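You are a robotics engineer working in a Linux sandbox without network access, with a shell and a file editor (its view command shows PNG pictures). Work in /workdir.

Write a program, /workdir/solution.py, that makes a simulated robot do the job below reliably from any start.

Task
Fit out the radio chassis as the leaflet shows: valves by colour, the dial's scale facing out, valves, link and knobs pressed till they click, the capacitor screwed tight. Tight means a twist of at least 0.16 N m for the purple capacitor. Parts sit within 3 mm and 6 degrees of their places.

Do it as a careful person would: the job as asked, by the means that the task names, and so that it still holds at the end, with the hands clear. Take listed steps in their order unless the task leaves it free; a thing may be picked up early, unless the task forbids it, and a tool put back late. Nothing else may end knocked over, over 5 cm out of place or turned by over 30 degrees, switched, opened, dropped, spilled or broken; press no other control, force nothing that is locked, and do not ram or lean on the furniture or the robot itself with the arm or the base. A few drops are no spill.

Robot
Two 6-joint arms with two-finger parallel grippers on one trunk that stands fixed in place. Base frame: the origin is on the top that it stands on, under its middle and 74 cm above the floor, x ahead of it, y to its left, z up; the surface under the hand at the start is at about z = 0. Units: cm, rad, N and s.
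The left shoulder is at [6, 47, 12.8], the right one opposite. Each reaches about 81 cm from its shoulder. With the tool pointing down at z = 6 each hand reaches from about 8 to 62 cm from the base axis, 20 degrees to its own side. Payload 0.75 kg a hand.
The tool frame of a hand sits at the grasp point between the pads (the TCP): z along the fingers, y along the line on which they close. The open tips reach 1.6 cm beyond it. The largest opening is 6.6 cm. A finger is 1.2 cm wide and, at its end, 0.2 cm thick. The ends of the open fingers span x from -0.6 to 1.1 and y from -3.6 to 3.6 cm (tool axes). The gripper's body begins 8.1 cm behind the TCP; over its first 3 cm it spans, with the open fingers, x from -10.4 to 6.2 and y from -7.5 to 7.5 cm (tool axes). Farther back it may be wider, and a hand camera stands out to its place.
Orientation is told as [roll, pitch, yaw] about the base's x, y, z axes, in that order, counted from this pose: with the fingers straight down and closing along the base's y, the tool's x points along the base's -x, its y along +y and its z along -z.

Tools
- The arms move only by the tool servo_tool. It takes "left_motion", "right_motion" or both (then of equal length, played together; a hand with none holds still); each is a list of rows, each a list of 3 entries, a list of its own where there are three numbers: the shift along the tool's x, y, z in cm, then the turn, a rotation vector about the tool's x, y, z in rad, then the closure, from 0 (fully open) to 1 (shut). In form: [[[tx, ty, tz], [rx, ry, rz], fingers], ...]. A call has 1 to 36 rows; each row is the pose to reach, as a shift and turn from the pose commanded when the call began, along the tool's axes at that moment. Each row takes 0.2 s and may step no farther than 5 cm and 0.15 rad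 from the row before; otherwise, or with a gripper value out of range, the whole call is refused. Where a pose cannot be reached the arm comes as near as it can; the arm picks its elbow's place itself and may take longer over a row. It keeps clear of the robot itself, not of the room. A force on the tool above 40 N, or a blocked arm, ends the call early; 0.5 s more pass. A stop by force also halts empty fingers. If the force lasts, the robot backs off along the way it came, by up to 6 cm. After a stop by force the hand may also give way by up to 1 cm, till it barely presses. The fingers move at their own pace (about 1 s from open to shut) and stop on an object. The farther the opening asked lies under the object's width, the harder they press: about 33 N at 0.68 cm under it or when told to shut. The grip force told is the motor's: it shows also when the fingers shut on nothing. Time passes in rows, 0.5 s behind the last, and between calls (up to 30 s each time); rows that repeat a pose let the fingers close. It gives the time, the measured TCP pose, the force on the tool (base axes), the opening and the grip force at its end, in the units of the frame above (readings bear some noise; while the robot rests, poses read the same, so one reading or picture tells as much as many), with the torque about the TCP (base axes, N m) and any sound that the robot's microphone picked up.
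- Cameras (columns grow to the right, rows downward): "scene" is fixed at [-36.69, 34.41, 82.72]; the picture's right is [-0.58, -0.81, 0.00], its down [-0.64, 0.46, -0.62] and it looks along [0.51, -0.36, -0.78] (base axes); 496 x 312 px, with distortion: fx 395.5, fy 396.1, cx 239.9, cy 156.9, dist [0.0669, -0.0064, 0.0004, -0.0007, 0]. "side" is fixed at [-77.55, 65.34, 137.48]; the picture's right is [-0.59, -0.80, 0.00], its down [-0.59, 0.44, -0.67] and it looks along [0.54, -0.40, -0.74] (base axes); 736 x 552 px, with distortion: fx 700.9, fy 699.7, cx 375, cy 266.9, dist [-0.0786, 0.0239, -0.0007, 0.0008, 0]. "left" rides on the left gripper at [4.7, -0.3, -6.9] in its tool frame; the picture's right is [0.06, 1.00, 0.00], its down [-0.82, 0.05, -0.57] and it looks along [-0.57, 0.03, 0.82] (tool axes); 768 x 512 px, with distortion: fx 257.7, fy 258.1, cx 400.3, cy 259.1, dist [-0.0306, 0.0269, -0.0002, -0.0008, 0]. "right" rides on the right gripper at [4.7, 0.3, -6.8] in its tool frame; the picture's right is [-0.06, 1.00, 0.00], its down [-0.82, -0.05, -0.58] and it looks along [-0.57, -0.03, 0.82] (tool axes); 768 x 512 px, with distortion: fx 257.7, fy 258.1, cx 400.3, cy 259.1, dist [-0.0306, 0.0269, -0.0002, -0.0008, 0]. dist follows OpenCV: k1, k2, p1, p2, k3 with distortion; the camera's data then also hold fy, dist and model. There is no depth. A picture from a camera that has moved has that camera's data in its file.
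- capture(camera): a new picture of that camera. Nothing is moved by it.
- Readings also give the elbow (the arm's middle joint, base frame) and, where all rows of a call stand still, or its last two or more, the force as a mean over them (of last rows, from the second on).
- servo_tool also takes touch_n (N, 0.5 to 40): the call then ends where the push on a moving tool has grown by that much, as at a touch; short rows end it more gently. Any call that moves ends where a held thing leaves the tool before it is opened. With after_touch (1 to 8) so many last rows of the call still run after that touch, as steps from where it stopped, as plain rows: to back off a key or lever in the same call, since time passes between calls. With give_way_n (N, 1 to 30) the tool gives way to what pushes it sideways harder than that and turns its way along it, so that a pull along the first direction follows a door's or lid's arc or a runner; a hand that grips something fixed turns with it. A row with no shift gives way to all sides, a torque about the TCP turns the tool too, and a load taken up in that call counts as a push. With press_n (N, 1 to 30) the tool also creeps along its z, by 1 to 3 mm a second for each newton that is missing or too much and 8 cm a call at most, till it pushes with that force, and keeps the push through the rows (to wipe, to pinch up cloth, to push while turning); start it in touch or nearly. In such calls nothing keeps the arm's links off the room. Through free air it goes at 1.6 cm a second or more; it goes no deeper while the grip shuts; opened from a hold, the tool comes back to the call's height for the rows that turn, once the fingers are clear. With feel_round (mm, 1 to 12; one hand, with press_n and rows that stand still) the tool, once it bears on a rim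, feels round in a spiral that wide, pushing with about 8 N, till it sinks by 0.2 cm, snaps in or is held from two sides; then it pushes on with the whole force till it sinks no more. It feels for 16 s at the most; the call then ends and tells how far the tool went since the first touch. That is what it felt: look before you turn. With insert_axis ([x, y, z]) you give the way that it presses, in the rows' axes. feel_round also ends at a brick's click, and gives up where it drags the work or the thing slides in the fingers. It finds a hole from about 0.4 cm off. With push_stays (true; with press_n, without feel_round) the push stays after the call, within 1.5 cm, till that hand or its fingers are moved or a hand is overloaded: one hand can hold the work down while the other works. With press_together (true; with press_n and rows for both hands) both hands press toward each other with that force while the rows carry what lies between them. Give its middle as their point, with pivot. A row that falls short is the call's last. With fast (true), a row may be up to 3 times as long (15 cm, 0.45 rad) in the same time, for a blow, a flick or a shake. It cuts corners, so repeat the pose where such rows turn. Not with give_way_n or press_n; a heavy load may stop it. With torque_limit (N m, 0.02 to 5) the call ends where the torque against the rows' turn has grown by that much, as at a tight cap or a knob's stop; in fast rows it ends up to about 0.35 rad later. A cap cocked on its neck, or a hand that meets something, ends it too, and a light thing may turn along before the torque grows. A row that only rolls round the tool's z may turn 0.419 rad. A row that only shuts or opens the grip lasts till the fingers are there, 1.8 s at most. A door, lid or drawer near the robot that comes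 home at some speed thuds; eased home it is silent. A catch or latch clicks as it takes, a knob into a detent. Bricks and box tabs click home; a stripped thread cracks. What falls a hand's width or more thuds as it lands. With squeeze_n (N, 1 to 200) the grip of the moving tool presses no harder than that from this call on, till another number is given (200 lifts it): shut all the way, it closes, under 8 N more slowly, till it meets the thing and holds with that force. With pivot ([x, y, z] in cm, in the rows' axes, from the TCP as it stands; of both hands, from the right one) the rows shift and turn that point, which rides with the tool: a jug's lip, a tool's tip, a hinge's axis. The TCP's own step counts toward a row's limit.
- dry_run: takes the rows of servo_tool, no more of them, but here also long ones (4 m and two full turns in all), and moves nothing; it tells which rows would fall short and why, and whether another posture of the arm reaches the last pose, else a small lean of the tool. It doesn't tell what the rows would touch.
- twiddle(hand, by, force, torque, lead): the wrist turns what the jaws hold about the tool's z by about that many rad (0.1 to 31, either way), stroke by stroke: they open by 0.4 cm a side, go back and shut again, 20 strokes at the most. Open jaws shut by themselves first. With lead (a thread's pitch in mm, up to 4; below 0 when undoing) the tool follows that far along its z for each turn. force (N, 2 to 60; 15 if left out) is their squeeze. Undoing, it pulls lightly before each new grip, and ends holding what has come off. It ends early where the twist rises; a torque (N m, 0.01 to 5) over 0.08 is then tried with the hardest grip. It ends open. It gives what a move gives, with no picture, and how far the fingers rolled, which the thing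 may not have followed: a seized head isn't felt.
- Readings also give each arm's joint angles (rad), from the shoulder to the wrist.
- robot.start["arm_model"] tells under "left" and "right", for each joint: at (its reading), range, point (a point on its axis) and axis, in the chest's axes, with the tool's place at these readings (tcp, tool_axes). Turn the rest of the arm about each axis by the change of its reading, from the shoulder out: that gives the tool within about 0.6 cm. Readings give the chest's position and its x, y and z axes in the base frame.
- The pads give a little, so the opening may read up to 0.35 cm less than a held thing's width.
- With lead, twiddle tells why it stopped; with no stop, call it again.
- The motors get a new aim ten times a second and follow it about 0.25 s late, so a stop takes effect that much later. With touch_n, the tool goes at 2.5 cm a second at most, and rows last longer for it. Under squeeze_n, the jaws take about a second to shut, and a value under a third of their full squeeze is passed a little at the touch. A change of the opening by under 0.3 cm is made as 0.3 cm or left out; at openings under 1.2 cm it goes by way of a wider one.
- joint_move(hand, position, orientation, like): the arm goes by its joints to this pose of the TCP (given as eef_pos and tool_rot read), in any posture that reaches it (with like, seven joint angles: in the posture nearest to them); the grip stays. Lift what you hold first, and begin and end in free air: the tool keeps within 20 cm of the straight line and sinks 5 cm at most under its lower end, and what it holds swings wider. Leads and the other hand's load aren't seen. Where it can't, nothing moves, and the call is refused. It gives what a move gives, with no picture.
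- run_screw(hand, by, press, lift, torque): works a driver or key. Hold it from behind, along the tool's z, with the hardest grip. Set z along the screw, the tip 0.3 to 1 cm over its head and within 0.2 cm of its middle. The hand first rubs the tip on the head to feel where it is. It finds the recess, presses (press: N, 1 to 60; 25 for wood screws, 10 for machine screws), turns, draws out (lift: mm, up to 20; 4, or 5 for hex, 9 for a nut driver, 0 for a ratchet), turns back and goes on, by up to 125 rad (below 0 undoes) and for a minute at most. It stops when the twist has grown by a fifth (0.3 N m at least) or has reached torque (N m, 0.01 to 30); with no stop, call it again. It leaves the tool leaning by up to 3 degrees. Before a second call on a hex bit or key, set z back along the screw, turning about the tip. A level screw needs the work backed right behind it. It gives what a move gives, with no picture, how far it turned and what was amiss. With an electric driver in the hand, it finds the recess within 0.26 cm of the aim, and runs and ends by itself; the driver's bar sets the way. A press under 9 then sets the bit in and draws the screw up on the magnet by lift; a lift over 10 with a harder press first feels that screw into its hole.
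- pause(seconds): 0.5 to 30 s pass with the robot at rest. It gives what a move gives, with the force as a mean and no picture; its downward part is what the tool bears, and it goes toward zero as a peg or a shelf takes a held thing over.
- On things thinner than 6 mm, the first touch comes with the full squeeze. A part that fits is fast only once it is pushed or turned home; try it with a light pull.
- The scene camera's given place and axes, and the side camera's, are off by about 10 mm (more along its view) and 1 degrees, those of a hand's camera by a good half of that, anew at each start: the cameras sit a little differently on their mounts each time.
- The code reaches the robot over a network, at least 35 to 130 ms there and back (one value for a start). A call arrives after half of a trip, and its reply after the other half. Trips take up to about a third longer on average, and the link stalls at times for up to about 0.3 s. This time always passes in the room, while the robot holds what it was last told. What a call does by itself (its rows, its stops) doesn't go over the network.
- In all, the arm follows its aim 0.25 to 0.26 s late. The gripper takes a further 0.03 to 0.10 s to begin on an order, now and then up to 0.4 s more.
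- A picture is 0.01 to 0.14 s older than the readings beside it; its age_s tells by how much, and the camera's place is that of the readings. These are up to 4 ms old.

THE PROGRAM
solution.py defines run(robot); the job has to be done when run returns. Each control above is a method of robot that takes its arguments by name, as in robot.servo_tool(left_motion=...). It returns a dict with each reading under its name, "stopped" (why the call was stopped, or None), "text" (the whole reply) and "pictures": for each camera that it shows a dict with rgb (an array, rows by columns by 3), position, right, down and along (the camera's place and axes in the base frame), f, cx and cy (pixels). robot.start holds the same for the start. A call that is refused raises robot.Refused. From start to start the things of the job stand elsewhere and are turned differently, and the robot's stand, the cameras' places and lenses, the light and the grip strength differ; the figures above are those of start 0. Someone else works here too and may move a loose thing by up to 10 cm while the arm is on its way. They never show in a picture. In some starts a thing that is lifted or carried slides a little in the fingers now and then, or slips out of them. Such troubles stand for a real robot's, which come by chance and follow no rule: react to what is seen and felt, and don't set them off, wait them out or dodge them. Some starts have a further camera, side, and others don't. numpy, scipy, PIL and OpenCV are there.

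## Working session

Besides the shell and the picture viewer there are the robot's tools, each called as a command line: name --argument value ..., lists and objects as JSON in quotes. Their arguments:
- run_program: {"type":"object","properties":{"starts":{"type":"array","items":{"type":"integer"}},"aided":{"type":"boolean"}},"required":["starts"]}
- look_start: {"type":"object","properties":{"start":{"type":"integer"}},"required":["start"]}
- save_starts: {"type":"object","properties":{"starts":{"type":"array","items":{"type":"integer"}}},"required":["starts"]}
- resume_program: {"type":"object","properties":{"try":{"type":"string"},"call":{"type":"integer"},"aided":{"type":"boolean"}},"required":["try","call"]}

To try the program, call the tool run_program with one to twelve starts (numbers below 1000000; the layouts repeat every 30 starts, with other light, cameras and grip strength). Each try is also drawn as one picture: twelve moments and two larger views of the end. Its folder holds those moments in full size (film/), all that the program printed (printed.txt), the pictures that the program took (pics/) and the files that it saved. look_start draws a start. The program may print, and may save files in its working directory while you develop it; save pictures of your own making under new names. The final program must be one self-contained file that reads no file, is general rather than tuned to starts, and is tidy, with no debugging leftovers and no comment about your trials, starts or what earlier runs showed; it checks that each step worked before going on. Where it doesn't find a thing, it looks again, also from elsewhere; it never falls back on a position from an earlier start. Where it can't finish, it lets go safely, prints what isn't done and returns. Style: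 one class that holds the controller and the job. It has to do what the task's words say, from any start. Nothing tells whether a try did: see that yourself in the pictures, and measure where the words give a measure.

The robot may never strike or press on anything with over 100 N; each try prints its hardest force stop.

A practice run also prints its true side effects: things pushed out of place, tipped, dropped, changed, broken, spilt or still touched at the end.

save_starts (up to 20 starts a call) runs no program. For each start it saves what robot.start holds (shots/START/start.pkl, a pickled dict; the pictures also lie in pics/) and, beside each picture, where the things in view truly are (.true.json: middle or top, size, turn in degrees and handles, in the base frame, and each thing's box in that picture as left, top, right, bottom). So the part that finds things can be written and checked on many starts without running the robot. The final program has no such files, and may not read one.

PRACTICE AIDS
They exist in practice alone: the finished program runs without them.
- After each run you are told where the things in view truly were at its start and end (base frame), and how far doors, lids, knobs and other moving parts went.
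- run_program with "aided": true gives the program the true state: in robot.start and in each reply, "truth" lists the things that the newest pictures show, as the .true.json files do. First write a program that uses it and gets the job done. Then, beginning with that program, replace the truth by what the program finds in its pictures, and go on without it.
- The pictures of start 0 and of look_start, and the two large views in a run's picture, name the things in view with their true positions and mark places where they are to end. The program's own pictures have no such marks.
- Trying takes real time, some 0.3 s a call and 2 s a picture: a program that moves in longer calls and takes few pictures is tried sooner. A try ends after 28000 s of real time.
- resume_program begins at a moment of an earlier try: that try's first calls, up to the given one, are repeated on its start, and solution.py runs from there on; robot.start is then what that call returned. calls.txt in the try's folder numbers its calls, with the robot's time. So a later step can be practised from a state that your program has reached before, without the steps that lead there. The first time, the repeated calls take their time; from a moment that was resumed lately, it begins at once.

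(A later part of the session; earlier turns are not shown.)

```bash
cd /workdir/dev; cat src/3w_look.py src/4solid.py
```

```text
# A look is a thing's edges: outline rows, and for the face on either side its normal and its paint.
Look = namedtuple("Look", "rows normals colours least sharp")


def body(plan, profile, pose=np.eye(4), pitch=0.4):
    """The edges of a shape whose plan is scaled by a profile of (radius, height, paint of the next face)."""
    corners = apply(pose, [np.c_[radius * plan, np.full(len(plan), z)] for radius, z, _ in profile])
    ahead = np.roll(corners, -1, 1)
    normals = np.cross(ahead[:-1] - corners[1:], ahead[1:] - corners[:-1])
    normals /= np.linalg.norm(normals, axis=2, keepdims=True)
    found = []
    for i, k in np.ndindex(normals.shape[:2]):
        for end, faces in ((ahead[i, k], [(i, k), (i - 1, k)]), (corners[i + 1, k], [(i, k - 1), (i, k)])):
            length = np.linalg.norm(end - corners[i, k])
            if length > 0.05 and faces[1][0] >= 0:
                sides, paints = [normals[face] for face in faces], [profile[j][2] for j, _ in faces]
                colours = [PAINTS.get(paint, (0, 0, 0)) for paint in paints]
                least = [2 if paint is None else 0.5 if paint in SHINY else -2 for paint in paints]
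                sharp = paints[0] != paints[1] or sides[0] @ sides[1] < 0.5
                found += [(row, sides, colours, least, sharp)
                          for row in line(corners[i, k], end, max(1, int(length / pitch)))]
    return found


@functools.cache
def look_of(name):
    disc, square = circle((0, 0, 0), 1.005, 24)[:, :2], np.array([[1, 1], [-1, 1], [-1, -1], [1, -1]])
    if name == "can":
        found = (body(square, [(0, 0, None), (1.52, 0, "metal"), (1.52, 5.79, "metal"), (0, 5.79, None)])
                 + body(disc[::2], [(1, 5.93, "metal"), (0.41, 5.93, "brass"), (0, 5.93, None)]))
    elif name == "dial":
        plate = body(square * (2.75, 5.98), [(0, -0.19, "scale"), (1, -0.19, None), (1, 0.19, "back"), (0, 0.19, None)],
                     frame((0, 0, 2.75), spin((0, np.pi / 2, 0))), 0.3)
        strip = [(0, 5.05, None), (1, 5.05, "strip"), (1, 5.53, "strip"), (0, 5.53, None)]
        found = ([edge for edge in plate if edge[0][2] > 1.5 and abs(edge[0][1]) > 5.25]
                 + [edge for edge in body(square * (0.237, 5.25), strip) if abs(edge[0][1]) < 5.24]
                 + [edge for edge in body(square * (0.237, 5.25), strip, pitch=0.05) if abs(edge[0][1]) > 5.24 and edge[0][2] > 5.52])
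    elif name == "leaflet":
        found = body(square * (15, 21), [(0, -0.1, None), (1, -0.1, None), (1, 0, "paper"), (0, 0, None)],
                     LEANING @ frame((0, 0, 15), spin((0, -np.pi / 2, 0))), 1.5)
    elif name in VALVES:
        top, bulge = KINDS[name].height, KINDS[name].width > 3.2
        found = body(disc, [(0, 1.26, None), (1.47, 1.26, name), (1.47, 3.04, None)], pitch=0.19)
        for radius, low, high, paint in ((0.99, 4.08, 4.09, "mica"), (0.64, 4.08, top - 1.48, "anode"),
                                         (0.97, top - 1.48, top - 1.47, "mica")):
            found += body(disc[::2] * 1.02, [(0, low, None), (radius, low, paint), (radius, high, None)], pitch=0.5)
        cap = [(0, top - 0.65), (0.89, top - 0.65), (0.75, top - 0.35), (0.4, top - 0.15), (0, top - 0.1)]
        glass = ([(1.71, 0.717 * top), (1.09, top - 1.32), (1.09, top - 0.45), (0.88, top - 0.06)] if bulge
                 else [(1.39, top - 0.47), (1.03, top - 0.22)])
        for profile in (cap, [(1.32, 3.04), *glass, (0, top)]):
            found += body(disc, [(*corner, None) for corner in profile], pitch=0.8)
    else:
        found = body(disc, PROFILES[name])
    return Look(*map(np.array, zip(*found)))


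def shown(look, eye):
    """For each edge that shows from eye, which of its two faces are turned that way."""
    faces = ((eye - look.rows[:, :3])[:, None] * look.normals).sum(2) > 0
    return faces & ((faces[:, 0] != faces[:, 1]) | look.sharp)[:, None]


def unlike(picture, points, colours):
    """How far the picture is from the given colours at points in the camera's axes; shade counts less than hue."""
    off = sample(picture.logs, pixels(picture, points)) - colours
    shade = off.mean(-1)
    return 0.5 * (((off ** 2).sum(-1) - 3 * shade ** 2) / 0.25 ** 2 + (shade / 0.55) ** 2)


def probes(picture, rows, into, shifts):
    """Outline points in the camera's axes for each shift, which of them are in view, and a pixel's step to their left."""
    points = apply(into, rows[:, :3])
    left = np.cross(rows[:, 3:6] @ into[:3, :3].T, points)
    left *= points[:, 2:] / picture.focal[0] / np.linalg.norm(left, axis=1, keepdims=True)
    points = points + (shifts @ picture.pose[:3, :3])[:, None]
    return points, sample(picture.clear, pixels(picture, points)) * (points[..., 2] > 1), left


def match(picture, name, pose, shifts, depth=3):
    """For each shift of pose: how well the paints end at the outline, summed, and the count of its points in view."""
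    look, into = look_of(name), inverse(picture.pose) @ pose
    row, side = np.nonzero(shown(look, inverse(into)[:3, 3]) & (look.normals @ pose[2, :3] > look.least))
    points, seen, left = probes(picture, look.rows[row], into, shifts)
    inward, colours = depth * left * (1 - 2 * side)[:, None], np.float32(look.colours[row, side])
    inside, outside = unlike(picture, points + inward, colours), unlike(picture, points - inward, colours)
    return (np.exp(-np.minimum(inside, outside)) * np.tanh(2 * (outside - inside)) * seen).sum(1), seen.sum(1)


def contrast(picture, name, pose, shifts):
    """For each shift of pose: how crisp an edge the picture has along the outline, whatever its colours."""
    look, into = look_of(name), inverse(picture.pose) @ pose
    points, seen, left = probes(picture, look.rows[shown(look, inverse(into)[:3, 3]).any(1)], into, shifts)
    at = pixels(picture, points)
    across = pixels(picture, points + 1.5 * left) - at
    steps = [np.linalg.norm(sample(picture.logs, at + way) - sample(picture.logs, at - way), axis=2)
             for way in (across, across[..., ::-1] * (1, -1))]
    return ((steps[0] - steps[1]) / (steps[0] + steps[1] + 0.12) * seen).sum(1), seen.sum(1)


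def search(pictures, name, rests, key, pitch, area):
    """Tries a look in each of its rests all over an area, wherever the paint of key shows at the height of key.

    Yields the best matches in turn."""
    xs, ys = (np.arange(low, high, pitch) for low, high in area)
    places = grid(xs, ys, [0])

    def widened(values, by):
        return cv2.dilate(values.reshape(len(xs), -1), np.ones((by, by))).ravel()

    hope = np.zeros(len(places))
    for picture in pictures:
        at = apply(inverse(picture.pose), places + key[1] * UP)
        hope += (unlike(picture, at, np.float32(PAINTS[key[0]])) < 0.7) * sample(picture.clear, pixels(picture, at))
    hopeful = np.flatnonzero(widened(hope, 5))
    tiles = places[hopeful, :2] // (16 * pitch) @ (1, 1000)
    total, count = np.zeros((2, len(rests), len(places)), np.float32)
    for picture, (k, rest) in itertools.product(pictures, enumerate(rests)):
        gain = np.zeros(len(places), np.float32)
        for tile in np.unique(tiles[np.linalg.norm(places[hopeful, :2] - picture.pose[:2, 3], axis=1) < 36]):
            some = hopeful[tiles == tile]
            middle = places[some].mean(0)
            gain[some], points = match(picture, name, shifted(rest, middle), places[some] - middle, 2 + 4 * pitch)
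            count[k, some] += points
        total[k] += widened(gain, 3) if pitch < 0.5 else gain
    scores = total / (count + 30) * (count > 0)
    for _ in range(8):
        k, best = np.unravel_index(scores.argmax(), scores.shape)
        yield scores[k, best], shifted(rests[k], places[best])
        scores[:, np.linalg.norm(places - places[best], axis=1) < 2.7] = 0


def in_view(picture, name, pose):
    """What share of a part lies in the free field of a picture."""
    points = apply(inverse(picture.pose) @ pose, part_points(name))
    return (sample(picture.clear, pixels(picture, points)) * (points[:, 2] > 1)).mean()


def rate(picture, name, pose, shifts=np.zeros((1, 3))):
    """For each shift of pose: how well a look matches the picture, from 0 to 1."""
    gain, count = np.add(match(picture, name, pose, shifts), np.multiply(2, contrast(picture, name, pose, shifts)))
    return gain / (count + 24)


def locate(picture, name, pose, pivot, spread, shifts, turns=((0, 0, 0),), margin=0.0):
    """Fits a look near pose or, if that is better by margin, near the best of some shifts and turns.

    These and spread are in pivot's axes. Gives the pose and its rating."""
    look, reaches = look_of(name), (5, 4, 3, 2)
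    if name == "dial":
        picture, reaches = SimpleNamespace(**{**vars(picture), "clear": picture.whole}), (8, 6, *reaches)

    def posed(values):
        return pivot @ step(values) @ inverse(pivot) @ pose

    def fitted(start):
        fit = fit_outline(picture, lambda eye: look.rows[shown(look, eye).any(1)],
                          lambda values: inverse(picture.pose) @ posed(start + values), spread, reaches)
        return posed(start + fit.values), rate(picture, name, posed(start + fit.values))[0]

    coarse = np.array([rate(picture, name, posed((0, 0, 0, *turn)), shifts @ pivot[:3, :3].T) for turn in turns])
    turn, shift = np.unravel_index(coarse.argmax(), coarse.shape)
    near, far = fitted(np.zeros(6)), fitted(np.r_[shifts[shift], turns[turn]])
    return far if far[1] > near[1] + margin else near


def relocate(picture, name, pose, reach):
    """Seeks a part that stands or lies within reach of pose. Gives its pose and its rating."""
    round_ = KINDS[name].turns > 4 and pose[2, 2] > 0.9
    for pitch, yaw in ((reach / 9, 0.09), (0.06, 0.03)):
        steps = np.arange(-9, 10) * pitch
        pivot = frame(apply(pose, KINDS[name].height / 2 * UP), spin((0, 0, heading(pose))))
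        pose, rating = locate(picture, name, pose, pivot, [0.3, 0.3, 0.12, 1e-5, 1e-5, 1e-5 if round_ else 0.05],
                              grid(steps, steps, [0]), grid([0], [0], [0] if round_ else np.arange(-2, 3) * yaw))
    return pose, rating


# A block with its foot at pose; its upright edges are rounded by radius, and all edges by bevel.
Solid = namedtuple("Solid", "pose size radius bevel", defaults=(0.0, 0.0))


def block(x, y, size):
    return Solid(upright(x, y, 0), size)


def post(x, y, width, height):
    return Solid(upright(x, y, 0), (width, width, height), width / 2)


def part_solid(name, pose):
    kind = KINDS[name]
    return Solid(pose, (kind.width, kind.length, kind.height), kind.width / 2 * (kind.turns > 4), 1.45 * (name in VALVES))


def chassis_solids():
    return [block(0, 0, (19, 32, DECK + 0.2)), block(6.8, -12, (4.6, 6.4, 9.2)), post(*STUD, 1.2, 5.8),
            *(post(*place, 3.2, 5.65) for place in SOCKETS.values()), *(post(*place, 2.4, 9.0) for place in COILS),
            *(post(*place, 1.2, 5.8) for place in SPINDLES),
            *(block(SLOT[0], SLOT[1] + end, (1.3, 1.4, 7.0)) for end in (-5.9, 5.9))]


def distances(points, solids):
    """For each set of points (sets, points, 3), its least distance to each solid; negative inside."""
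    least = np.full((len(points), len(solids)), 9.0)
    low, high = points.min(1), points.max(1)
    for k, (pose, size, radius, bevel) in enumerate(solids):
        middle, half = apply(pose, size[2] / 2 * UP), np.array(size) / 2
        span = abs(pose[:3, :3]) @ half + 2.5
        near = ((low < middle + span) & (high > middle - span)).all(1)
        out = abs((points[near] - middle) @ pose[:3, :3]) - half + (radius, radius, bevel)
        plan = np.hypot(*np.maximum(out[..., :2], 0).T).T + np.minimum(out[..., :2].max(-1), 0) - radius + bevel
        gaps = np.hypot(np.maximum(plan, 0), np.maximum(out[..., 2], 0)) + np.minimum(np.maximum(plan, out[..., 2]), 0)
        least[near, k] = gaps.min(1) - bevel
    return least


def hand_points(gap):
    """Points on the gripper's surface, in the tool's axes."""
    points = []
    for back, side in itertools.product((0, 0.7, 1.5, 2.4, 3.4, 4.5, 5.7, 7, 8.3), (1, -1)):
        outer = gap / 2 + min(0.25 + 0.42 * back, 2.8)
        across = np.linspace(-0.2 - 0.36 * back, 0.95 + 0.22 * back, 3)
        points += [(x, side * y, 1.6 - back) for x in across for y in (outer, gap / 2)]
    around = np.arange(8) * np.pi / 4
    return np.vstack([points, grid((-2.4, 0, 2.4), np.linspace(-7.5, 7.5, 9), (-8.1,)),
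                      grid(np.linspace(-10.4, -4, 4), (-2.5, 0, 2.5), (-8.1,)), grid((-10.4,), (-2.5, 2.5), (-11,)),
                      *(grid((x,), (-2.1, 0, 2.1), (z,)) for x, z in ((4.7, -6.9), (6.4, -5.7), (7.7, -7.6))),
                      *(np.c_[4.5 * np.cos(around), 4.5 * np.sin(around), np.full(8, z)] for z in (-13, -18, -23))])


def part_points(name):
    """Points on a part's surface, in its own axes."""
    kind = KINDS[name]
    if kind.turns > 4:
        plan = circle((0, 0, 0), kind.width / 2, 8)[:, :3]
    else:
        plan = grid((-kind.width / 2, kind.width / 2), np.linspace(-0.5, 0.5, 2 + int(kind.length / 1.6)) * kind.length, [0])
    return np.vstack([plan + share * kind.height * UP for share in (0, 0.5, 1)])


def attitude(pose, shoulder):
    """A tool pose as its place, its fingers' tilt, and its yaw from the line that leads out from the shoulder."""
    tilt = np.cross(-UP, pose[:3, 2]) / np.sinc(np.arccos(np.clip(-pose[2, 2], -1, 1)) / np.pi)
    ahead, out = (spin(-tilt) @ pose[:3, :3] @ DOWN)[:, 0], pose[:3, 3] - shoulder
    return np.r_[pose[:3, 3], tilt[:2], np.angle(complex(*ahead[:2]) / complex(*out[:2]))]


def from_attitude(values, shoulder):
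    yaw = values[5] + np.arctan2(values[1] - shoulder[1], values[0] - shoulder[0])
    return frame(values[:3], spin((*values[3:5], 0)) @ spin((0, 0, yaw)) @ DOWN)
```

```bash
cd /workdir/dev; cat src/5arm.py src/6plan.py
```

```text
class RadioFitter:
    def __init__(self, robot):
        self.robot = robot
        self.state = robot.start
        self.base = frame((-20, 0, 0))      # the robot's base; set when the chassis is found
        self.arms = {hand: self.new_arm(hand) for hand in ("right", "left")}
        self.parts = []                     # each with name, pose and fitted
        self.fixtures = {}                  # solids that were found by looking
        self.clicked = False

    # ---- the arms' model

    def new_arm(self, hand):
        start = self.robot.start
        model, chest = start["arm_model"][hand], np.array(start["chest position"])
        axes = np.array(model["axis"])[JOINTS]
        left, _, right = np.linalg.svd(np.array(model["tool_axes"]).T)
        arm = SimpleNamespace(hand=hand, side=1 if hand == "left" else -1, at=np.array(model["at"])[JOINTS],
                              axes=axes / np.linalg.norm(axes, axis=1, keepdims=True),
                              points=np.array(model["point"])[JOINTS] + chest,
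                              limits=np.array(model["range"])[JOINTS],
                              tcp=frame(np.array(model["tcp"]) + chest, left @ right),
                              errors=np.zeros(12), camera_shift=np.zeros(6), sightings=[], setbacks=[],
                              local=np.eye(4), lead=np.zeros(6), closure=0.0, post=None, part=None, held=None, taken=None)
        arm.mount = inverse(self.read_pose(arm)) @ develop(start["pictures"][hand]).told
        return arm

    def other(self, arm):
        return self.arms["left" if arm.hand == "right" else "right"]

    def read_pose(self, arm):
        axes = Rotation.from_euler("xyz", self.state[arm.hand + "_tool_rot"]).as_matrix() @ DOWN
        return frame(self.state[arm.hand + "_eef_pos"], axes)

    def joints(self, arm):
        """Joint angles that give the pose as read, which is told more finely than they are."""
        return self.solve(arm, self.read_pose(arm), np.array(self.state[arm.hand + "_joint angles"])[JOINTS])

    def forward(self, arm, angles):
        """The tool's pose in the base frame, its Jacobian, and the joints' places."""
        pose, axes, points = np.eye(4), [], []
        for axis, point, angle in zip(arm.axes, arm.points, angles - arm.at):
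            axes.append(pose[:3, :3] @ axis)
            points.append(apply(pose, point))
            turn = spin(axis * angle)
            pose = pose @ frame(point - turn @ point, turn)
        pose, axes, points = pose @ arm.tcp, np.array(axes), np.array(points)
        return pose, np.r_[np.cross(axes, pose[:3, 3] - points).T, axes.T], points

    def solve(self, arm, goal, angles):
        """Joint angles for a pose in the base frame, or None."""
        for _ in range(25):
            pose, jacobian, _ = self.forward(arm, angles)
            miss = np.r_[goal[:3, 3] - pose[:3, 3], cv2.Rodrigues(goal[:3, :3] @ pose[:3, :3].T)[0].ravel()]
            change = np.linalg.lstsq(jacobian, miss, rcond=1e-5)[0]
            angles = angles + change / max(1, abs(change).max() / 0.5)
            if abs(change).max() < 2e-4:
                return angles
        return None

    def bend(self, arm, angles, errors):
        """How far the true joints lie from their readings: a fixed offset and a sag under gravity."""
        _, jacobian, points = self.forward(arm, angles)
        lever = np.cross(points[5] - points, -UP) * jacobian[3:].T / 30
        return errors[:6] + lever.sum(1) * np.array([0, errors[6], errors[7], 0, errors[8], 0])

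    def true_pose(self, arm, angles, errors=None):
        errors = arm.errors if errors is None else errors
        bent = self.forward(arm, angles + self.bend(arm, angles, errors))[0]
        return arm.local @ shifted(self.base @ bent, errors[9:])

    def where(self, arm):
        return self.true_pose(arm, self.joints(arm))

    def shoulder(self, arm):
        return apply(self.base, arm.points[1]) + arm.errors[9:]

    def angles_for(self, arm, goal, near=None):
        """The joint readings at which the tool truly is at goal, or None if it is out of reach."""
        goal = inverse(self.base) @ shifted(inverse(arm.local) @ goal, -arm.errors[9:])
        if near is None:
            out = goal[:2, 3] - arm.points[0][:2]
            swing = np.arctan2(out[1], out[0]) * arm.axes[0][2]
            roll = swing - heading(goal) * arm.axes[0][2]
            near = np.array([swing, 0.2, 1.4, 0, 1.5, (roll + np.pi) % (2 * np.pi) - np.pi])
        angles = self.solve(arm, goal, near)
        if angles is None:
            return None
        angles = angles - self.bend(arm, angles, arm.errors)
        return angles if ((angles > arm.limits[:, 0] + 0.03) & (angles < arm.limits[:, 1] - 0.03)).all() else None

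    # ---- moving

    def call(self, name, **arguments):
        reply = getattr(self.robot, name)(**arguments)
        if "left_eef_pos" in reply:
            self.state = reply
        for sound in re.findall("snap|pop", str(reply.get("heard"))):
            self.clicked = sound == "snap"
        return reply

    def gap(self, arm):
        return self.state[arm.hand + "_finger_gap"]

    def slack(self, arm, angles):
        """How far a joint's command must lead it to overcome friction, and to bear the arm's weight."""
        points = self.forward(arm, angles)[2]
        out = np.linalg.norm((points[5] - points[1])[:2]) - 30
        return (np.array([2.5, 9.3 + 0.28 * out, 8.7, 3.5, 3.5, 3.0]) * 1e-3,
                np.array([0, -9 - 0.55 * out, -7, 0, -1.5, 0]) * 1e-3)

    def command(self, arm, aims, **options):
        """Sends the joints' aims, row by row, as poses of the tool."""
        before = self.joints(arm)
        origin = previous = self.forward(arm, before + arm.lead + self.slack(arm, before)[1])[0]
        rows = []
        for aim in aims:
            pose = self.forward(arm, aim + self.slack(arm, aim)[1])[0]
            way = six(inverse(previous) @ pose)
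            parts = int(max(np.linalg.norm(way[:3]) / 4.3, np.linalg.norm(way[3:]) / 0.145)) + 1
            rows += [previous @ step(way * (k + 1) / parts) for k in range(parts)]
            previous = pose
        while rows:
            count = next((k for k, pose in enumerate(rows[:36])
                          if np.linalg.norm(six(inverse(origin) @ pose)[3:]) > 2.8), 36)
            batch, rows = rows[:count], rows[count:]
            motion = [[way[:3].tolist(), way[3:].tolist(), arm.closure]
                      for way in (six(inverse(origin) @ pose) for pose in batch)]
            reply = self.call("servo_tool", **{arm.hand + "_motion": motion}, **options)
            origin = batch[-1]
            if reply["stopped"]:
                arm.lead = -self.slack(arm, self.joints(arm))[1]
                return reply
        arm.lead = aims[-1] - self.joints(arm)
        return reply

    def play(self, arm, path, free=True, **options):
        """Follows joint angles, leading each joint that has to move by its friction."""
        last = self.joints(arm)
        sense, aims = np.clip(arm.lead / self.slack(arm, last)[0], -1, 1), []
        for angles in path:
            moving = abs(angles - last) > 8e-4
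            sense, last = np.where(moving, np.sign(angles - last), sense), np.where(moving, angles, last)
            band = self.slack(arm, last)[0]
            aims.append(last + sense * band)
        reply = self.command(arm, aims, **options)
        if free:
            arm.lead = np.clip(arm.lead, -band, band)
        return reply

    def push(self, arm, pose, force, at):
        """Presses down on a point with the tool at pose, by winding up the soft joints."""
        angles = self.angles_for(arm, pose, self.joints(arm))
        load = self.load(arm, angles, -force * UP, at)
        aim = angles + load + np.clip(load / 0.003, -1, 1) * self.slack(arm, angles)[0]
        return self.command(arm, [(self.joints(arm) + arm.lead + aim) / 2, aim])

    def rest(self, arm):
        """Takes the load off the joints without moving the tool."""
        angles = self.joints(arm)
        return self.command(arm, [angles + arm.lead / 2, angles + 0.4 * np.clip(arm.lead, -0.01, 0.01)])

    def load(self, arm, angles, force, at):
        """How far the joints must be led for the tool to exert a force at a point."""
        pose, jacobian, _ = self.forward(arm, angles)
        lever = at - self.true_pose(arm, angles)[:3, 3]
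        return np.r_[force, np.cross(lever, force)] @ jacobian / STIFFNESS

    def straight(self, arm, start, goal, angles, stride):
        way = np.r_[goal[:3, 3] - start[:3, 3], six(goal @ inverse(start))[3:]]
        count = int(max(np.linalg.norm(way[:3]) / stride, np.linalg.norm(way[3:]) / 0.1)) + 1
        path = []
        for share in np.arange(1, count + 1) / count:
            pose = frame(start[:3, 3] + share * way[:3], spin(share * way[3:]) @ start[:3, :3])
            angles = self.angles_for(arm, pose, angles)
            if angles is None:
                raise Trouble("the way is out of reach")
            path.append(angles)
        return path

    def move(self, arm, *goals, stride=1.5, **options):
        """Goes through the goals on straight lines."""
        start, path = self.where(arm), [self.joints(arm)]
        for goal in goals:
            path += self.straight(arm, start, goal, path[-1], stride)
            start = goal
        return self.play(arm, path[1:], **options)

    def settle(self, arm, goal, within=0.07, tries=4):
        for _ in range(tries):
            miss = six(inverse(goal) @ self.where(arm))
            if np.linalg.norm(miss[:2]) < within and abs(miss[2]) < 2 * within and abs(miss[3:]).max() < within / 6:
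                return
            self.move(arm, goal)

    def grip(self, arm, gap, **options):
        arm.closure = float(np.clip(1 - gap / OPEN, 0, 1))
        aim = self.joints(arm) + arm.lead
        stopped = self.call("servo_tool", **{arm.hand + "_motion": [[[0, 0, 0], [0, 0, 0], arm.closure]] * 2},
                            **options)["stopped"]
        arm.lead = -self.slack(arm, aim)[1] if stopped else aim - self.joints(arm)

    # ---- planning

    def solids(self, without=None):
        """All that a hand must keep clear of."""
        x, y = self.base[:2, 3]
        own = [post(x, y, 10.6, 6.5), post(x, y, 7.6, 13), Solid(frame((x, y, 10), spin((0, -0.35, 0))), (5, 5, 50), 2.5)]
        for arm in self.arms.values():
            own += [post(*self.shoulder(arm)[:2], 20, 2), post(*self.shoulder(arm)[:2], 13, 16)]
        return [Solid(upright(0, 0, -9), (300, 300, 9)), *chassis_solids(), *own, *self.fixtures.values(),
                *(part_solid(part.name, part.pose) for part in self.parts if part is not without)]

    def headroom(self, arm, pose):
        """How far the tool can rise before the arm is stretched out; negative if it is out of reach."""
        out = apply(pose, WRIST) - self.shoulder(arm)
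        return np.sqrt(max(REACH ** 2 - out[0] ** 2 - out[1] ** 2, 0)) - out[2]

    def route(self, arm, start, goal, angles, body, solids):
        """Joint angles for a way up, across and down that is as low as the things around allow, or None."""
        shoulder = self.shoulder(arm)
        first, last = attitude(start, shoulder), attitude(goal, shoulder)
        count = int(max(np.linalg.norm((last - first)[:3]) / 2.5, abs(last - first)[3:].max() / 0.11)) + 2
        stages = np.linspace(first, last, count)
        out = stages[:, :2] - shoulder[:2]
        radius = np.linalg.norm(out, axis=1, keepdims=True)
        stages[:, :2] = shoulder[:2] + out * np.maximum(1, min(radius[0], radius[-1]) / radius)
        level = [from_attitude(stage, shoulder) for stage in stages]
        room = np.array([self.headroom(arm, pose) for pose in level])
        points, best = np.array([apply(pose, body) for pose in level]), (0.4, None)
        for height in np.arange(stages[:, 2].min(), 32, 1.5):
            rises = np.maximum(np.minimum(height - stages[:, 2], room), 0)
            clear = distances(points + rises[:, None, None] * UP, solids).min()
            if clear > best[0] + 0.05:
                best = (clear, rises)
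            if clear > 1.6:
                break
        if best[1] is None:
            return None
        poses = [shifted(pose, rise * UP) for pose, rise in zip(level, best[1])]
        poses, path = [start, poses[0], *poses, poses[-1], goal], [angles]
        try:
            for here, there in zip(poses, poses[1:]):
                path += self.straight(arm, here, there, path[-1], 3)
        except Trouble:
            return None
        return path[1:]

    def passes(self, arm, path):
        """Asks the robot whether it can follow a path without meeting itself."""
        origin = inverse(self.read_pose(arm))
        ways = [six(origin @ self.forward(arm, angles)[0]) for angles in path[::-1][::len(path) // 30 + 1][::-1]]
        motion = [[way[:3].tolist(), way[3:].tolist(), arm.closure] for way in ways]
        return "every row is in reach" in self.call("dry_run", **{arm.hand + "_motion": motion})

    def body(self, arm):
        points = hand_points(self.gap(arm))
        return points if arm.part is None else np.vstack([points, apply(arm.held, part_points(arm.part.name))])

    def travel(self, arm, goal):
        """Takes the hand, with what it holds, over everything to goal."""
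        arm.local, arm.post = np.eye(4), None
        path = self.route(arm, self.where(arm), goal, self.joints(arm), self.body(arm), self.solids(arm.part))
        if path is None:
            raise Trouble("there is no free way")
        stopped = self.play(arm, path)["stopped"]
        if stopped or np.linalg.norm((self.where(arm) - goal)[:3, 3]) > 1.5:
            raise Trouble(stopped or "the arm did not get there")

    def park(self, arm):
        if arm.post != "parked":
            self.travel(arm, self.base @ tool((24, arm.side * 44, 24)))
            arm.post = "parked"

    def watch(self, arm):
        """Has a free hand face the dial's place, since the hand that holds the dial sees it only edgewise."""
        with contextlib.suppress(Trouble):
            self.grip(arm, OPEN)
            self.travel(arm, tool((-22, SLOT[1] + 9 * arm.side, 11), -0.5 * arm.side, 0.55))
            arm.post = "watching"

    def grasps(self, name, final):
        """The tool's poses in a part's axes at which it can be held, each with its cost."""
        kind = KINDS[name]
        if name == "capacitor" and final:
            yield 0, tool((0, 0, kind.hold + PAD[2]))
            return
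        for lean, yaw in itertools.product(kind.leans, (np.pi / 2, -np.pi / 2) if name == "dial" else (0,)):
            cost = abs(lean) * (6 if lean < 0 and name != "knob" else 1.5) + 4 * lean ** 2 + 3 * (yaw < 0)
            yield cost, tool((0, -np.sign(yaw), kind.hold), yaw, lean) @ inverse(frame(PAD))

    def stations(self, arm, name, pose, grasp, rise, solids, seated):
        """The ways round in which a hand can come down on a part at pose, each with its cost."""
        kind, found = KINDS[name], []
        turned = [pose @ upright(0, 0, 0, 2 * np.pi * k / kind.turns) for k in range(kind.turns)]
        turned = [each for each in turned if self.headroom(arm, each @ grasp) > rise]
        if not turned:
            return []
        body = hand_points(kind.width + PLAY)
        swept = np.vstack([apply(grasp, body) + lift * UP for lift in np.arange(0, rise, 2.5)])
        for each, clear in zip(turned, distances(np.array([apply(each, swept) for each in turned]), solids)):
            angles = self.angles_for(arm, each @ grasp) if clear.min() > 0.25 else None
            if angles is not None and abs(angles[5]) < 2.85:
                stretch = np.linalg.norm(apply(each @ grasp, WRIST) + rise * UP - self.shoulder(arm))
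                cost = (3 * np.maximum(1.5 - clear[1:], 0) ** 2).sum() + (max(stretch - 53, 0) / 4) ** 2
                cost += 0.5 * abs(angles[3]) + 0.1 * abs(angles[5])
                for setback in arm.setbacks:
                    cost += 3 * np.exp(-((six(inverse(setback) @ each @ grasp) / np.repeat((8, 0.4), 3)) ** 2).sum())
                if seated:
                    cost += 2 * max(1 - self.marks_in_view(arm, shifted(each @ grasp, (kind.hover - kind.seat) * UP), kind.gap) / 90, 0)
                found.append(SimpleNamespace(cost=cost, pose=each, angles=angles, failures=0))
        return found

    def plans(self, part, seat, final=True):
        """The ways for one hand to bring a part to a seat, cheapest first."""
        kind, others, plans = KINDS[part.name], self.solids(part), []
        lift, hover = max(kind.height - kind.hold + 3, 5), kind.hover if final else DECK + 2.8
        for arm, (cost, grasp) in itertools.product(self.arms.values(), self.grasps(part.name, final)):
            if plans and cost > min(plan.cost for plan in plans) + 3:
                continue
            picks = self.stations(arm, part.name, part.pose, grasp, lift, others, False)
            places = picks and self.stations(arm, part.name, seat, grasp, max(hover - seat[2, 3], lift), others, True)
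            plans += [SimpleNamespace(cost=cost + pick.cost + place.cost, arm=arm, part=part, grasp=grasp, lift=lift,
                                      pick=pick, place=place, hover=hover, final=final)
                      for pick, place in itertools.product(picks, places)]
        return sorted(plans, key=lambda plan: plan.cost)

    def feasible(self, plan):
        """Tries a plan's whole way in thought, and marks the end of it that fails."""
        arm, part, grasp, seat = plan.arm, plan.part, plan.grasp, plan.place.pose
        if plan.pick.failures > 2 or plan.place.failures > 2:
            return False
        self.park(self.other(arm))
        above = shifted(plan.pick.pose @ grasp, plan.lift * UP)
        hand = hand_points(KINDS[part.name].width + PLAY)
        there = self.route(arm, self.where(arm), above, self.joints(arm), hand, self.solids())
        if there is None or not self.passes(arm, there + [plan.pick.angles]):
            plan.pick.failures += 3
            return False
        laden = np.vstack([hand, apply(inverse(grasp), part_points(part.name))])
        over = shifted(seat @ grasp, (plan.hover - seat[2, 3]) * UP)
        back = self.route(arm, above, over, there[-1], laden, self.solids(part))
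        plan.pick.failures += 1
        plan.place.failures += 1
        return back is not None and self.passes(arm, there + back + [plan.place.angles])

    def options(self, name, parts, seat):
        """Plans from best to worst: straight to the seat or, if that is awkward, to the deck for a new grip."""
        plans = sorted((plan for part in parts for plan in self.plans(part, seat)), key=lambda plan: plan.cost)
        yield from (plan for plan in plans if plan.cost <= 3)
        plans = [plan for plan in plans if plan.cost > 3]
        for part, place in itertools.product(parts, FREE_SPOTS if name in ("can", "capacitor") else []):
            spot = upright(*place, DECK)
            if all(np.linalg.norm((other.pose - spot)[:2, 3]) > 5 for other in self.parts):
                onward = self.plans(SimpleNamespace(name=name, pose=spot), seat)
                for plan in onward and self.plans(part, spot, final=False):
                    plan.cost += onward[0].cost + 1.5
                    plans.append(plan)
        yield from sorted(plans, key=lambda plan: plan.cost)

    def choose(self, name, seat):
        """The best plan that works for a loose part of a kind."""
        parts = [part for part in self.parts if part.name == name and not part.fitted]
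        for plan in self.options(name, parts, seat):
            if self.feasible(plan):
                plan.pick, plan.seat = plan.pick.pose, plan.place.pose
                return plan
        for part in parts:
            self.lose(part)
        raise Lost(f"no hand can bring the {name} to its place" if parts else f"no {name} is in sight")
```

```bash
cd /workdir/dev; cat src/7see.py src/8find.py
```

```text
    # ---- seeing

    def snap(self, arm):
        """A picture from the hand's camera, with that camera's pose as the arm's model gives it."""
        picture = develop(self.call("capture", camera=arm.hand)["pictures"][arm.hand])
        near = self.joints(arm)
        picture.angles = self.solve(arm, picture.told @ inverse(arm.mount), near)
        picture.arm, picture.gap = arm, self.gap(arm)
        picture.whole = picture.clear
        self.aim(picture)
        arm.picture = picture
        return picture

    def camera(self, arm):
        return arm.mount @ step(arm.camera_shift)

    def finger_mask(self, picture, gap):
        """Which pixels of a hand's picture the fingers leave free."""
        free = picture.whole.copy()
        for side in (1, -1):
            corners = np.vstack([FINGER, [[-3.5, 12, -7.5], [2.6, 12, -5.5]]]) + (0, gap / 2, 0)
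            outline = pixels(picture, apply(inverse(self.camera(picture.arm)), corners * (1, side, 1))).astype(np.int32)
            cv2.fillPoly(free, [outline], 0)
            cv2.polylines(free, [outline], True, 0, 5)
        return free

    def aim(self, picture):
        picture.pose = self.true_pose(picture.arm, picture.angles) @ self.camera(picture.arm)
        picture.clear = self.finger_mask(picture, picture.gap)

    def marks_in_view(self, arm, pose, gap):
        """How many points of the chassis's outline the camera would see with the tool at pose."""
        camera = pose @ self.camera(arm)
        at = pixels(arm.picture, apply(inverse(camera), chassis_outline(camera[:3, 3])[:, :3]))
        return int(sample(self.finger_mask(arm.picture, gap), at).sum())

    def sight_chassis(self, picture, slack=1.0):
        """Corrects the picture's pose by the chassis's rings, and keeps it for the arm's calibration."""
        guess = picture.pose
        pivot = picture.pose @ inverse(self.camera(picture.arm))
        fit = fit_outline(picture, chassis_outline, lambda v: inverse(pivot @ step(v) @ inverse(pivot) @ guess),
                          slack * np.array([0.15, 0.15, 0.15, 0.006, 0.006, 0.006]),
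                          (6, 4, 3, 2, 2) if slack < 2 else (14, 10, 6, 4, 3, 2, 2))
        if fit.hits < 25 or fit.share < 0.2:
            return False
        picture.pose = pivot @ step(fit.values) @ inverse(pivot) @ guess
        wobble = np.diag(np.array([0.05, 0.05, 0.05, 0.002, 0.002, 0.002]) ** 2)
        doubt = np.linalg.inv(fit.information + np.diag([1, 1, 1, 400, 400, 400]) * 0.1) + wobble
        picture.arm.sightings.append((picture.angles, picture.pose, np.linalg.cholesky(np.linalg.inv(doubt)).T))
        picture.fit = fit
        return True

    def calibrate(self, arm, rounds=3):
        """Fits the arm's errors to all its sightings of the chassis."""
        back = inverse(self.camera(arm))
        spread = np.array([0.02, 0.012, 0.012, 0.04, 0.03, 0.07, 0.004, 0.004, 0.004, 0.6, 0.6, 0.15])

        def misses(errors):
            return np.array([weight @ six(inverse(pose @ back) @ self.true_pose(arm, angles, errors))
                             for angles, pose, weight in arm.sightings])

        miss = misses(arm.errors)
        slopes = np.stack([misses(arm.errors + 0.01 * e) - miss for e in np.diag(spread)], -1) * 100
        for _ in range(rounds):
            change = np.zeros(12)
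            for _ in range(8):
                trust = (1 + ((miss + slopes @ change) ** 2).sum(1) / 30) ** -0.5
                rows, wanted = (slopes * trust[:, None, None]).reshape(-1, 12), (miss * trust[:, None]).ravel()
                change = -np.linalg.solve(rows.T @ rows + np.eye(12), rows.T @ wanted + arm.errors / spread)
            arm.errors = arm.errors + change * spread
            miss = misses(arm.errors)
        return np.linalg.norm(miss, axis=1)

    def calibrate_camera(self, arm, pictures):
        """Finds the camera's true place on the hand from the outline of the open fingers."""
        mean = SimpleNamespace(**vars(pictures[0]))
        mean.rgb, mean.clear = np.mean([picture.rgb for picture in pictures], 0), mean.whole
        rows = finger_outline(mean.gap)
        shifts = grid(np.arange(-1.6, 1.7, 0.1), np.arange(-1.6, 1.7, 0.1), np.arange(-2.4, 2.5, 0.15))
        points = apply(inverse(arm.mount), rows[:, :3])
        inward = np.cross(rows[:, 3:6] @ arm.mount[:3, :3], points)
        inward *= 0.1 / np.linalg.norm(inward, axis=1, keepdims=True)
        logs = np.log(mean.rgb @ LUMA + 8).astype(np.float32)
        inside, outside = (sample(logs, pixels(mean, points + k * inward - shifts[:, None])) for k in (1, -1))
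        first = np.r_[shifts[np.minimum(outside - inside, 0.8).sum(1).argmax()], 0, 0, 0]
        fit = fit_outline(mean, lambda eye: rows, lambda v: inverse(arm.mount @ step(first + v)),
                          [0.5, 0.5, 0.5, 0.005, 0.005, 0.005])
        if fit.share < 0.5:
            raise Trouble("the fingers are not seen")
        arm.camera_shift = first + fit.values

    def find_chassis(self, picture):
        """Searches the picture for the row of coloured rings; gives how the chassis lies from its guess."""
        rows = np.vstack([circle((*place, DECK), 2.35, 10, RING_STEPS[name]) for name, place in SOCKETS.items()])
        inward = 0.45 * np.cross(UP, rows[:, 3:6])
        logs, places = np.log(picture.rgb + 8), grid(np.arange(-12, 12, 0.5), np.arange(-18, 18, 0.5), [0])
        best = (0, None)
        for yaw, rise in itertools.product(np.arange(-0.24, 0.25, 0.04), (-1, 0, 1)):
            turned = upright(0, 0, rise, yaw)
            inner, outer = (pixels(picture, apply(inverse(picture.pose), apply(turned, rows[:, :3] + k * inward)
                                                  + places[:, None])) for k in (1, -1))
            miss = np.linalg.norm(sample(logs, inner) - sample(logs, outer) - rows[:, 6:9], axis=2)
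            match = np.clip(0.7 - miss / np.linalg.norm(rows[:, 6:9], axis=1), 0, 1) * sample(picture.clear, inner)
            score = np.sqrt(match.reshape(len(places), len(SOCKETS), -1).mean(2)).mean(1)
            if score.max() > best[0]:
                best = (score.max(), shifted(turned, places[score.argmax()]))
        return best[1] if best[0] > 0.3 else None

    def learn_arm(self, arm, first):
        """Looks at the chassis from several sides, to learn where it stands and how the arm errs."""
        self.park(self.other(arm))
        side, pictures = arm.side, [develop(self.robot.start["pictures"][arm.hand])]
        pictures[0].whole, pictures[0].gap = pictures[0].clear, self.robot.start[arm.hand + "_finger_gap"]
        for x, y in ((18, 12), (24, 20), (14, 4), (26, 6)):
            self.travel(arm, self.base @ tool((x, side * y, 23), 0, -0.25))
            pictures.append(self.snap(arm))
            found = self.find_chassis(pictures[-1])
            if found is not None:
                break
        else:
            raise Trouble("the chassis is not found")
        if first:
            self.base = inverse(frame(found[:3, 3] * (1, 1, 0))) @ self.base
            found = frame(found[:3, 3] * UP, found[:3, :3])
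            self.aim(pictures[-1])
        pictures[-1].pose = inverse(found) @ pictures[-1].pose
        self.sight_chassis(pictures[-1], 10)
        self.calibrate_camera(arm, pictures)
        self.calibrate(arm)
        middle = self.base[1, 3]
        for x, y, z, yaw, lean in ((-3, 16, 17, -0.7, -0.1), (2, 5, 16, 0.6, -0.2), (-2, 3, 14, 0, 0.1),
                                   (3, 12, 22, -1.2, -0.1), (-1, 22, 19, -0.3, -0.35)):
            self.travel(arm, tool((x, side * y + middle * (0.6 if side * middle > 0 else 0), z), side * yaw, lean))
            pictures.append(self.snap(arm))
            if self.sight_chassis(pictures[-1], 5):
                self.calibrate(arm)
        self.calibrate_camera(arm, pictures)
        if len(arm.sightings) < 3:
            raise Trouble("the chassis is seen too seldom to calibrate the arm")
        self.calibrate(arm)
        return pictures[1:]

    def refer(self, picture):
        """Lets the arm go by the chassis as this picture shows it, until it next travels."""
        guess = picture.pose
        picture.clear = picture.clear.copy()
        for part in self.parts:
            pose = next((self.where(arm) @ arm.held for arm in self.arms.values() if arm.part is part), part.pose)
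            corners = apply(inverse(guess) @ pose, part_points(part.name) * (1.15, 1.15, 1))
            if corners[:, 2].min() > 0.5:
                cv2.fillConvexPoly(picture.clear, cv2.convexHull(pixels(picture, corners).astype(np.int32)), 0)
        seen = self.sight_chassis(picture, 1.9)
        picture.arm.local = picture.pose @ inverse(guess) @ picture.arm.local
        picture.clear = self.finger_mask(picture, picture.gap)
        return seen

    def survey(self, arm, round_=0):
        """Pictures of an arm's side of the table; each round looks from elsewhere."""
        self.park(self.other(arm))
        pictures = []
        for x, y in ((27, 30), (22, 41), (15, 27), (6, 25)):
            yaw, higher = arm.side * (0, -0.6, 0.5)[round_ % 3], 2 * (round_ % 3)
            with contextlib.suppress(Trouble):
                self.travel(arm, self.base @ tool((x + higher, arm.side * (y - higher), 22 + higher), yaw, -0.2))
                pictures.append(self.snap(arm))
        return pictures

    def area(self, xs, ys):
        return np.array([xs, ys]) + self.base[:2, 3:]

    def missing(self, name):
        return sum(step_name == name for step_name, _ in STEPS) - sum(part.name == name for part in self.parts)

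    def vacant(self, name, pose):
        """Whether a part could be at pose, given all that is known to be elsewhere."""
        middle = apply(pose, KINDS[name].height / 2 * UP)
        return distances(middle[None, None], self.solids()[1:]).min() > 0.4 * KINDS[name].width

    def seek(self, pictures, name):
        """Adds the missing parts of a kind that the pictures show."""
        paint, height, foot = SIGNS[name]
        yaws = {"can": np.arange(6) * np.pi / 12, "dial": np.arange(96) * np.pi / 48}.get(name, [0])
        rests = [upright(0, 0, foot, yaw) for yaw in yaws]
        found = []
        for score, pose in search(pictures, name, rests, (paint, height), 0.33, self.area((-4, 45), (-56, 56))):
            views = [picture for picture in pictures if in_view(picture, name, pose) > 0.7]
            if score > 0.12 and views and self.vacant(name, pose):
                pose, rating = max((relocate(picture, name, pose, 1.2) for picture in views), key=lambda each: each[1])
                if rating > 0.24:
                    found.append((min(score, 0.55) + rating, shifted(pose, (foot - pose[2, 3]) * UP)))
        for merit, pose in sorted(found, key=lambda each: -each[0]):
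            if self.missing(name) and merit > 0.5 and self.vacant(name, pose):
                self.parts.append(SimpleNamespace(name=name, pose=pose, fitted=False))

    def seek_leaflet(self, pictures):
        rests = [upright(0, 0, 0, yaw) for yaw in np.arange(-0.5, 0.51, 0.04)]
        score, pose = next(search(pictures, "leaflet", rests, ("paper", 6), 1, self.area((28, 48), (-30, 30))))
        if score > 0.4:
            self.fixtures["leaflet"] = Solid(pose @ LEANING @ frame((0.5, 0, 0)), (1, 42, 30))

    def take_stock(self, pictures):
        if "leaflet" not in self.fixtures:
            self.seek_leaflet(pictures)
        for name in SIGNS:
            if self.missing(name):
                self.seek(pictures, name)
        for part in self.parts:
            if part.name == "dial" and "block" not in self.fixtures:
                self.fixtures["block"] = Solid(shifted(part.pose, -part.pose[2, 3] * UP), (4.5, 14.5, 2))

    def get_ready(self):
        """Calibrates both arms and finds all parts, looking again while some are missing."""
        pictures = []
        for hand in ("right", "left"):
            self.learn_arm(self.arms[hand], hand == "right")
            pictures += self.survey(self.arms[hand])
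        self.take_stock(pictures)
        for round_ in (1, 2):
            if any(map(self.missing, SIGNS)) or "leaflet" not in self.fixtures:
                self.take_stock([picture for arm in self.arms.values() for picture in self.survey(arm, round_)])

    def look_around(self, name, plan, round_):
        """Looks for a part that is missing, first on the side where it was last."""
        arms = sorted(self.arms.values(), key=lambda arm: plan is None or arm is not plan.arm)
        for arm in arms:
            if self.missing(name):
                self.take_stock(self.survey(arm, round_))

    def lose(self, part):
        self.parts = [other for other in self.parts if other is not part]
        return Lost(f"the {part.name} is not where it was")

    def sight_held(self, picture):
        """Notes how the held part has moved in the fingers, and whether it is still there."""
        arm, here = picture.arm, self.where(picture.arm)
        name, kind, pose = arm.part.name, KINDS[arm.part.name], here @ arm.held
        if self.gap(arm) < 0.6 * kind.gap:
            raise Lost(f"the {name} has slipped out")
        pivot = frame(apply(here, PAD), spin((0, 0, heading(here))))
        if name == "dial":
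            arm.held = inverse(here) @ self.sight_dial(picture, pose, pivot)
            return
        shifts = grid(np.arange(-0.16, 0.17, 0.08), [0], np.arange(-2, 0.21, 0.06) + (here @ arm.taken - pose)[2, 3])
        spread = [0.1, 0.07, 0.1, 0.008, 0.015, 0.01 if kind.turns <= 4 else 1e-5]
        for tilts in ([0], np.arange(-0.4, 0.41, 0.08)):
            found, rating = locate(picture, name, pose, pivot, spread, shifts, grid([0], tilts, [0]), 0.08)
            if rating > SEEN:
                break
        if rating > 0.17:
            arm.held = inverse(here) @ found

    def sight_dial(self, picture, pose, pivot):
        """The held dial's pose: within its plane as the watching hand sees it, and across as its own hand does."""
        watcher = self.other(picture.arm)
        if watcher.post == "watching":
            view = self.snap(watcher)
            self.refer(view)
            found, rating = locate(view, "dial", pose, pivot, [0.2, 1e-3, 0.2, 1e-5, 0.03, 1e-5],
                                   grid(np.arange(-0.75, 0.8, 0.15), [0], np.arange(-1.95, 0.8, 0.15)),
                                   grid([0], np.arange(-12, 13) * 0.03, [0]), 0.03)
            pose = found if rating > 0.17 else pose
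        found, rating = locate(picture, "dial", pose, pivot, [1e-3, 0.1, 1e-3, 0.006, 1e-5, 0.02],
                               grid([0], np.arange(-0.2, 0.21, 0.02), [0]), grid([0], [0], np.arange(-3, 4) * 0.01), 0.03)
        return found if rating > 0.17 else pose

    def is_home(self, arm, part):
        """Looks at a part that was let go. Where it plainly sits too high or askew, notes that."""
        picture, seat = self.snap(arm), part.pose
        self.refer(picture)
        shifts = grid(np.arange(-0.4, 0.41, 0.1), np.arange(-0.4, 0.41, 0.1), np.arange(-0.2, 3, 0.15))
        spread = [0.1, 0.1, 0.1, 1e-5, 1e-5, 0.05 if KINDS[part.name].turns <= 4 else 1e-5]
        pose, rating = locate(picture, part.name, seat, seat, spread, shifts, margin=0.1)
        points = part_points(part.name)
        if rating < SEEN or abs(apply(pose, points) - apply(seat, points)).max() < 0.5:
            return True
        part.pose = pose
        return False
```

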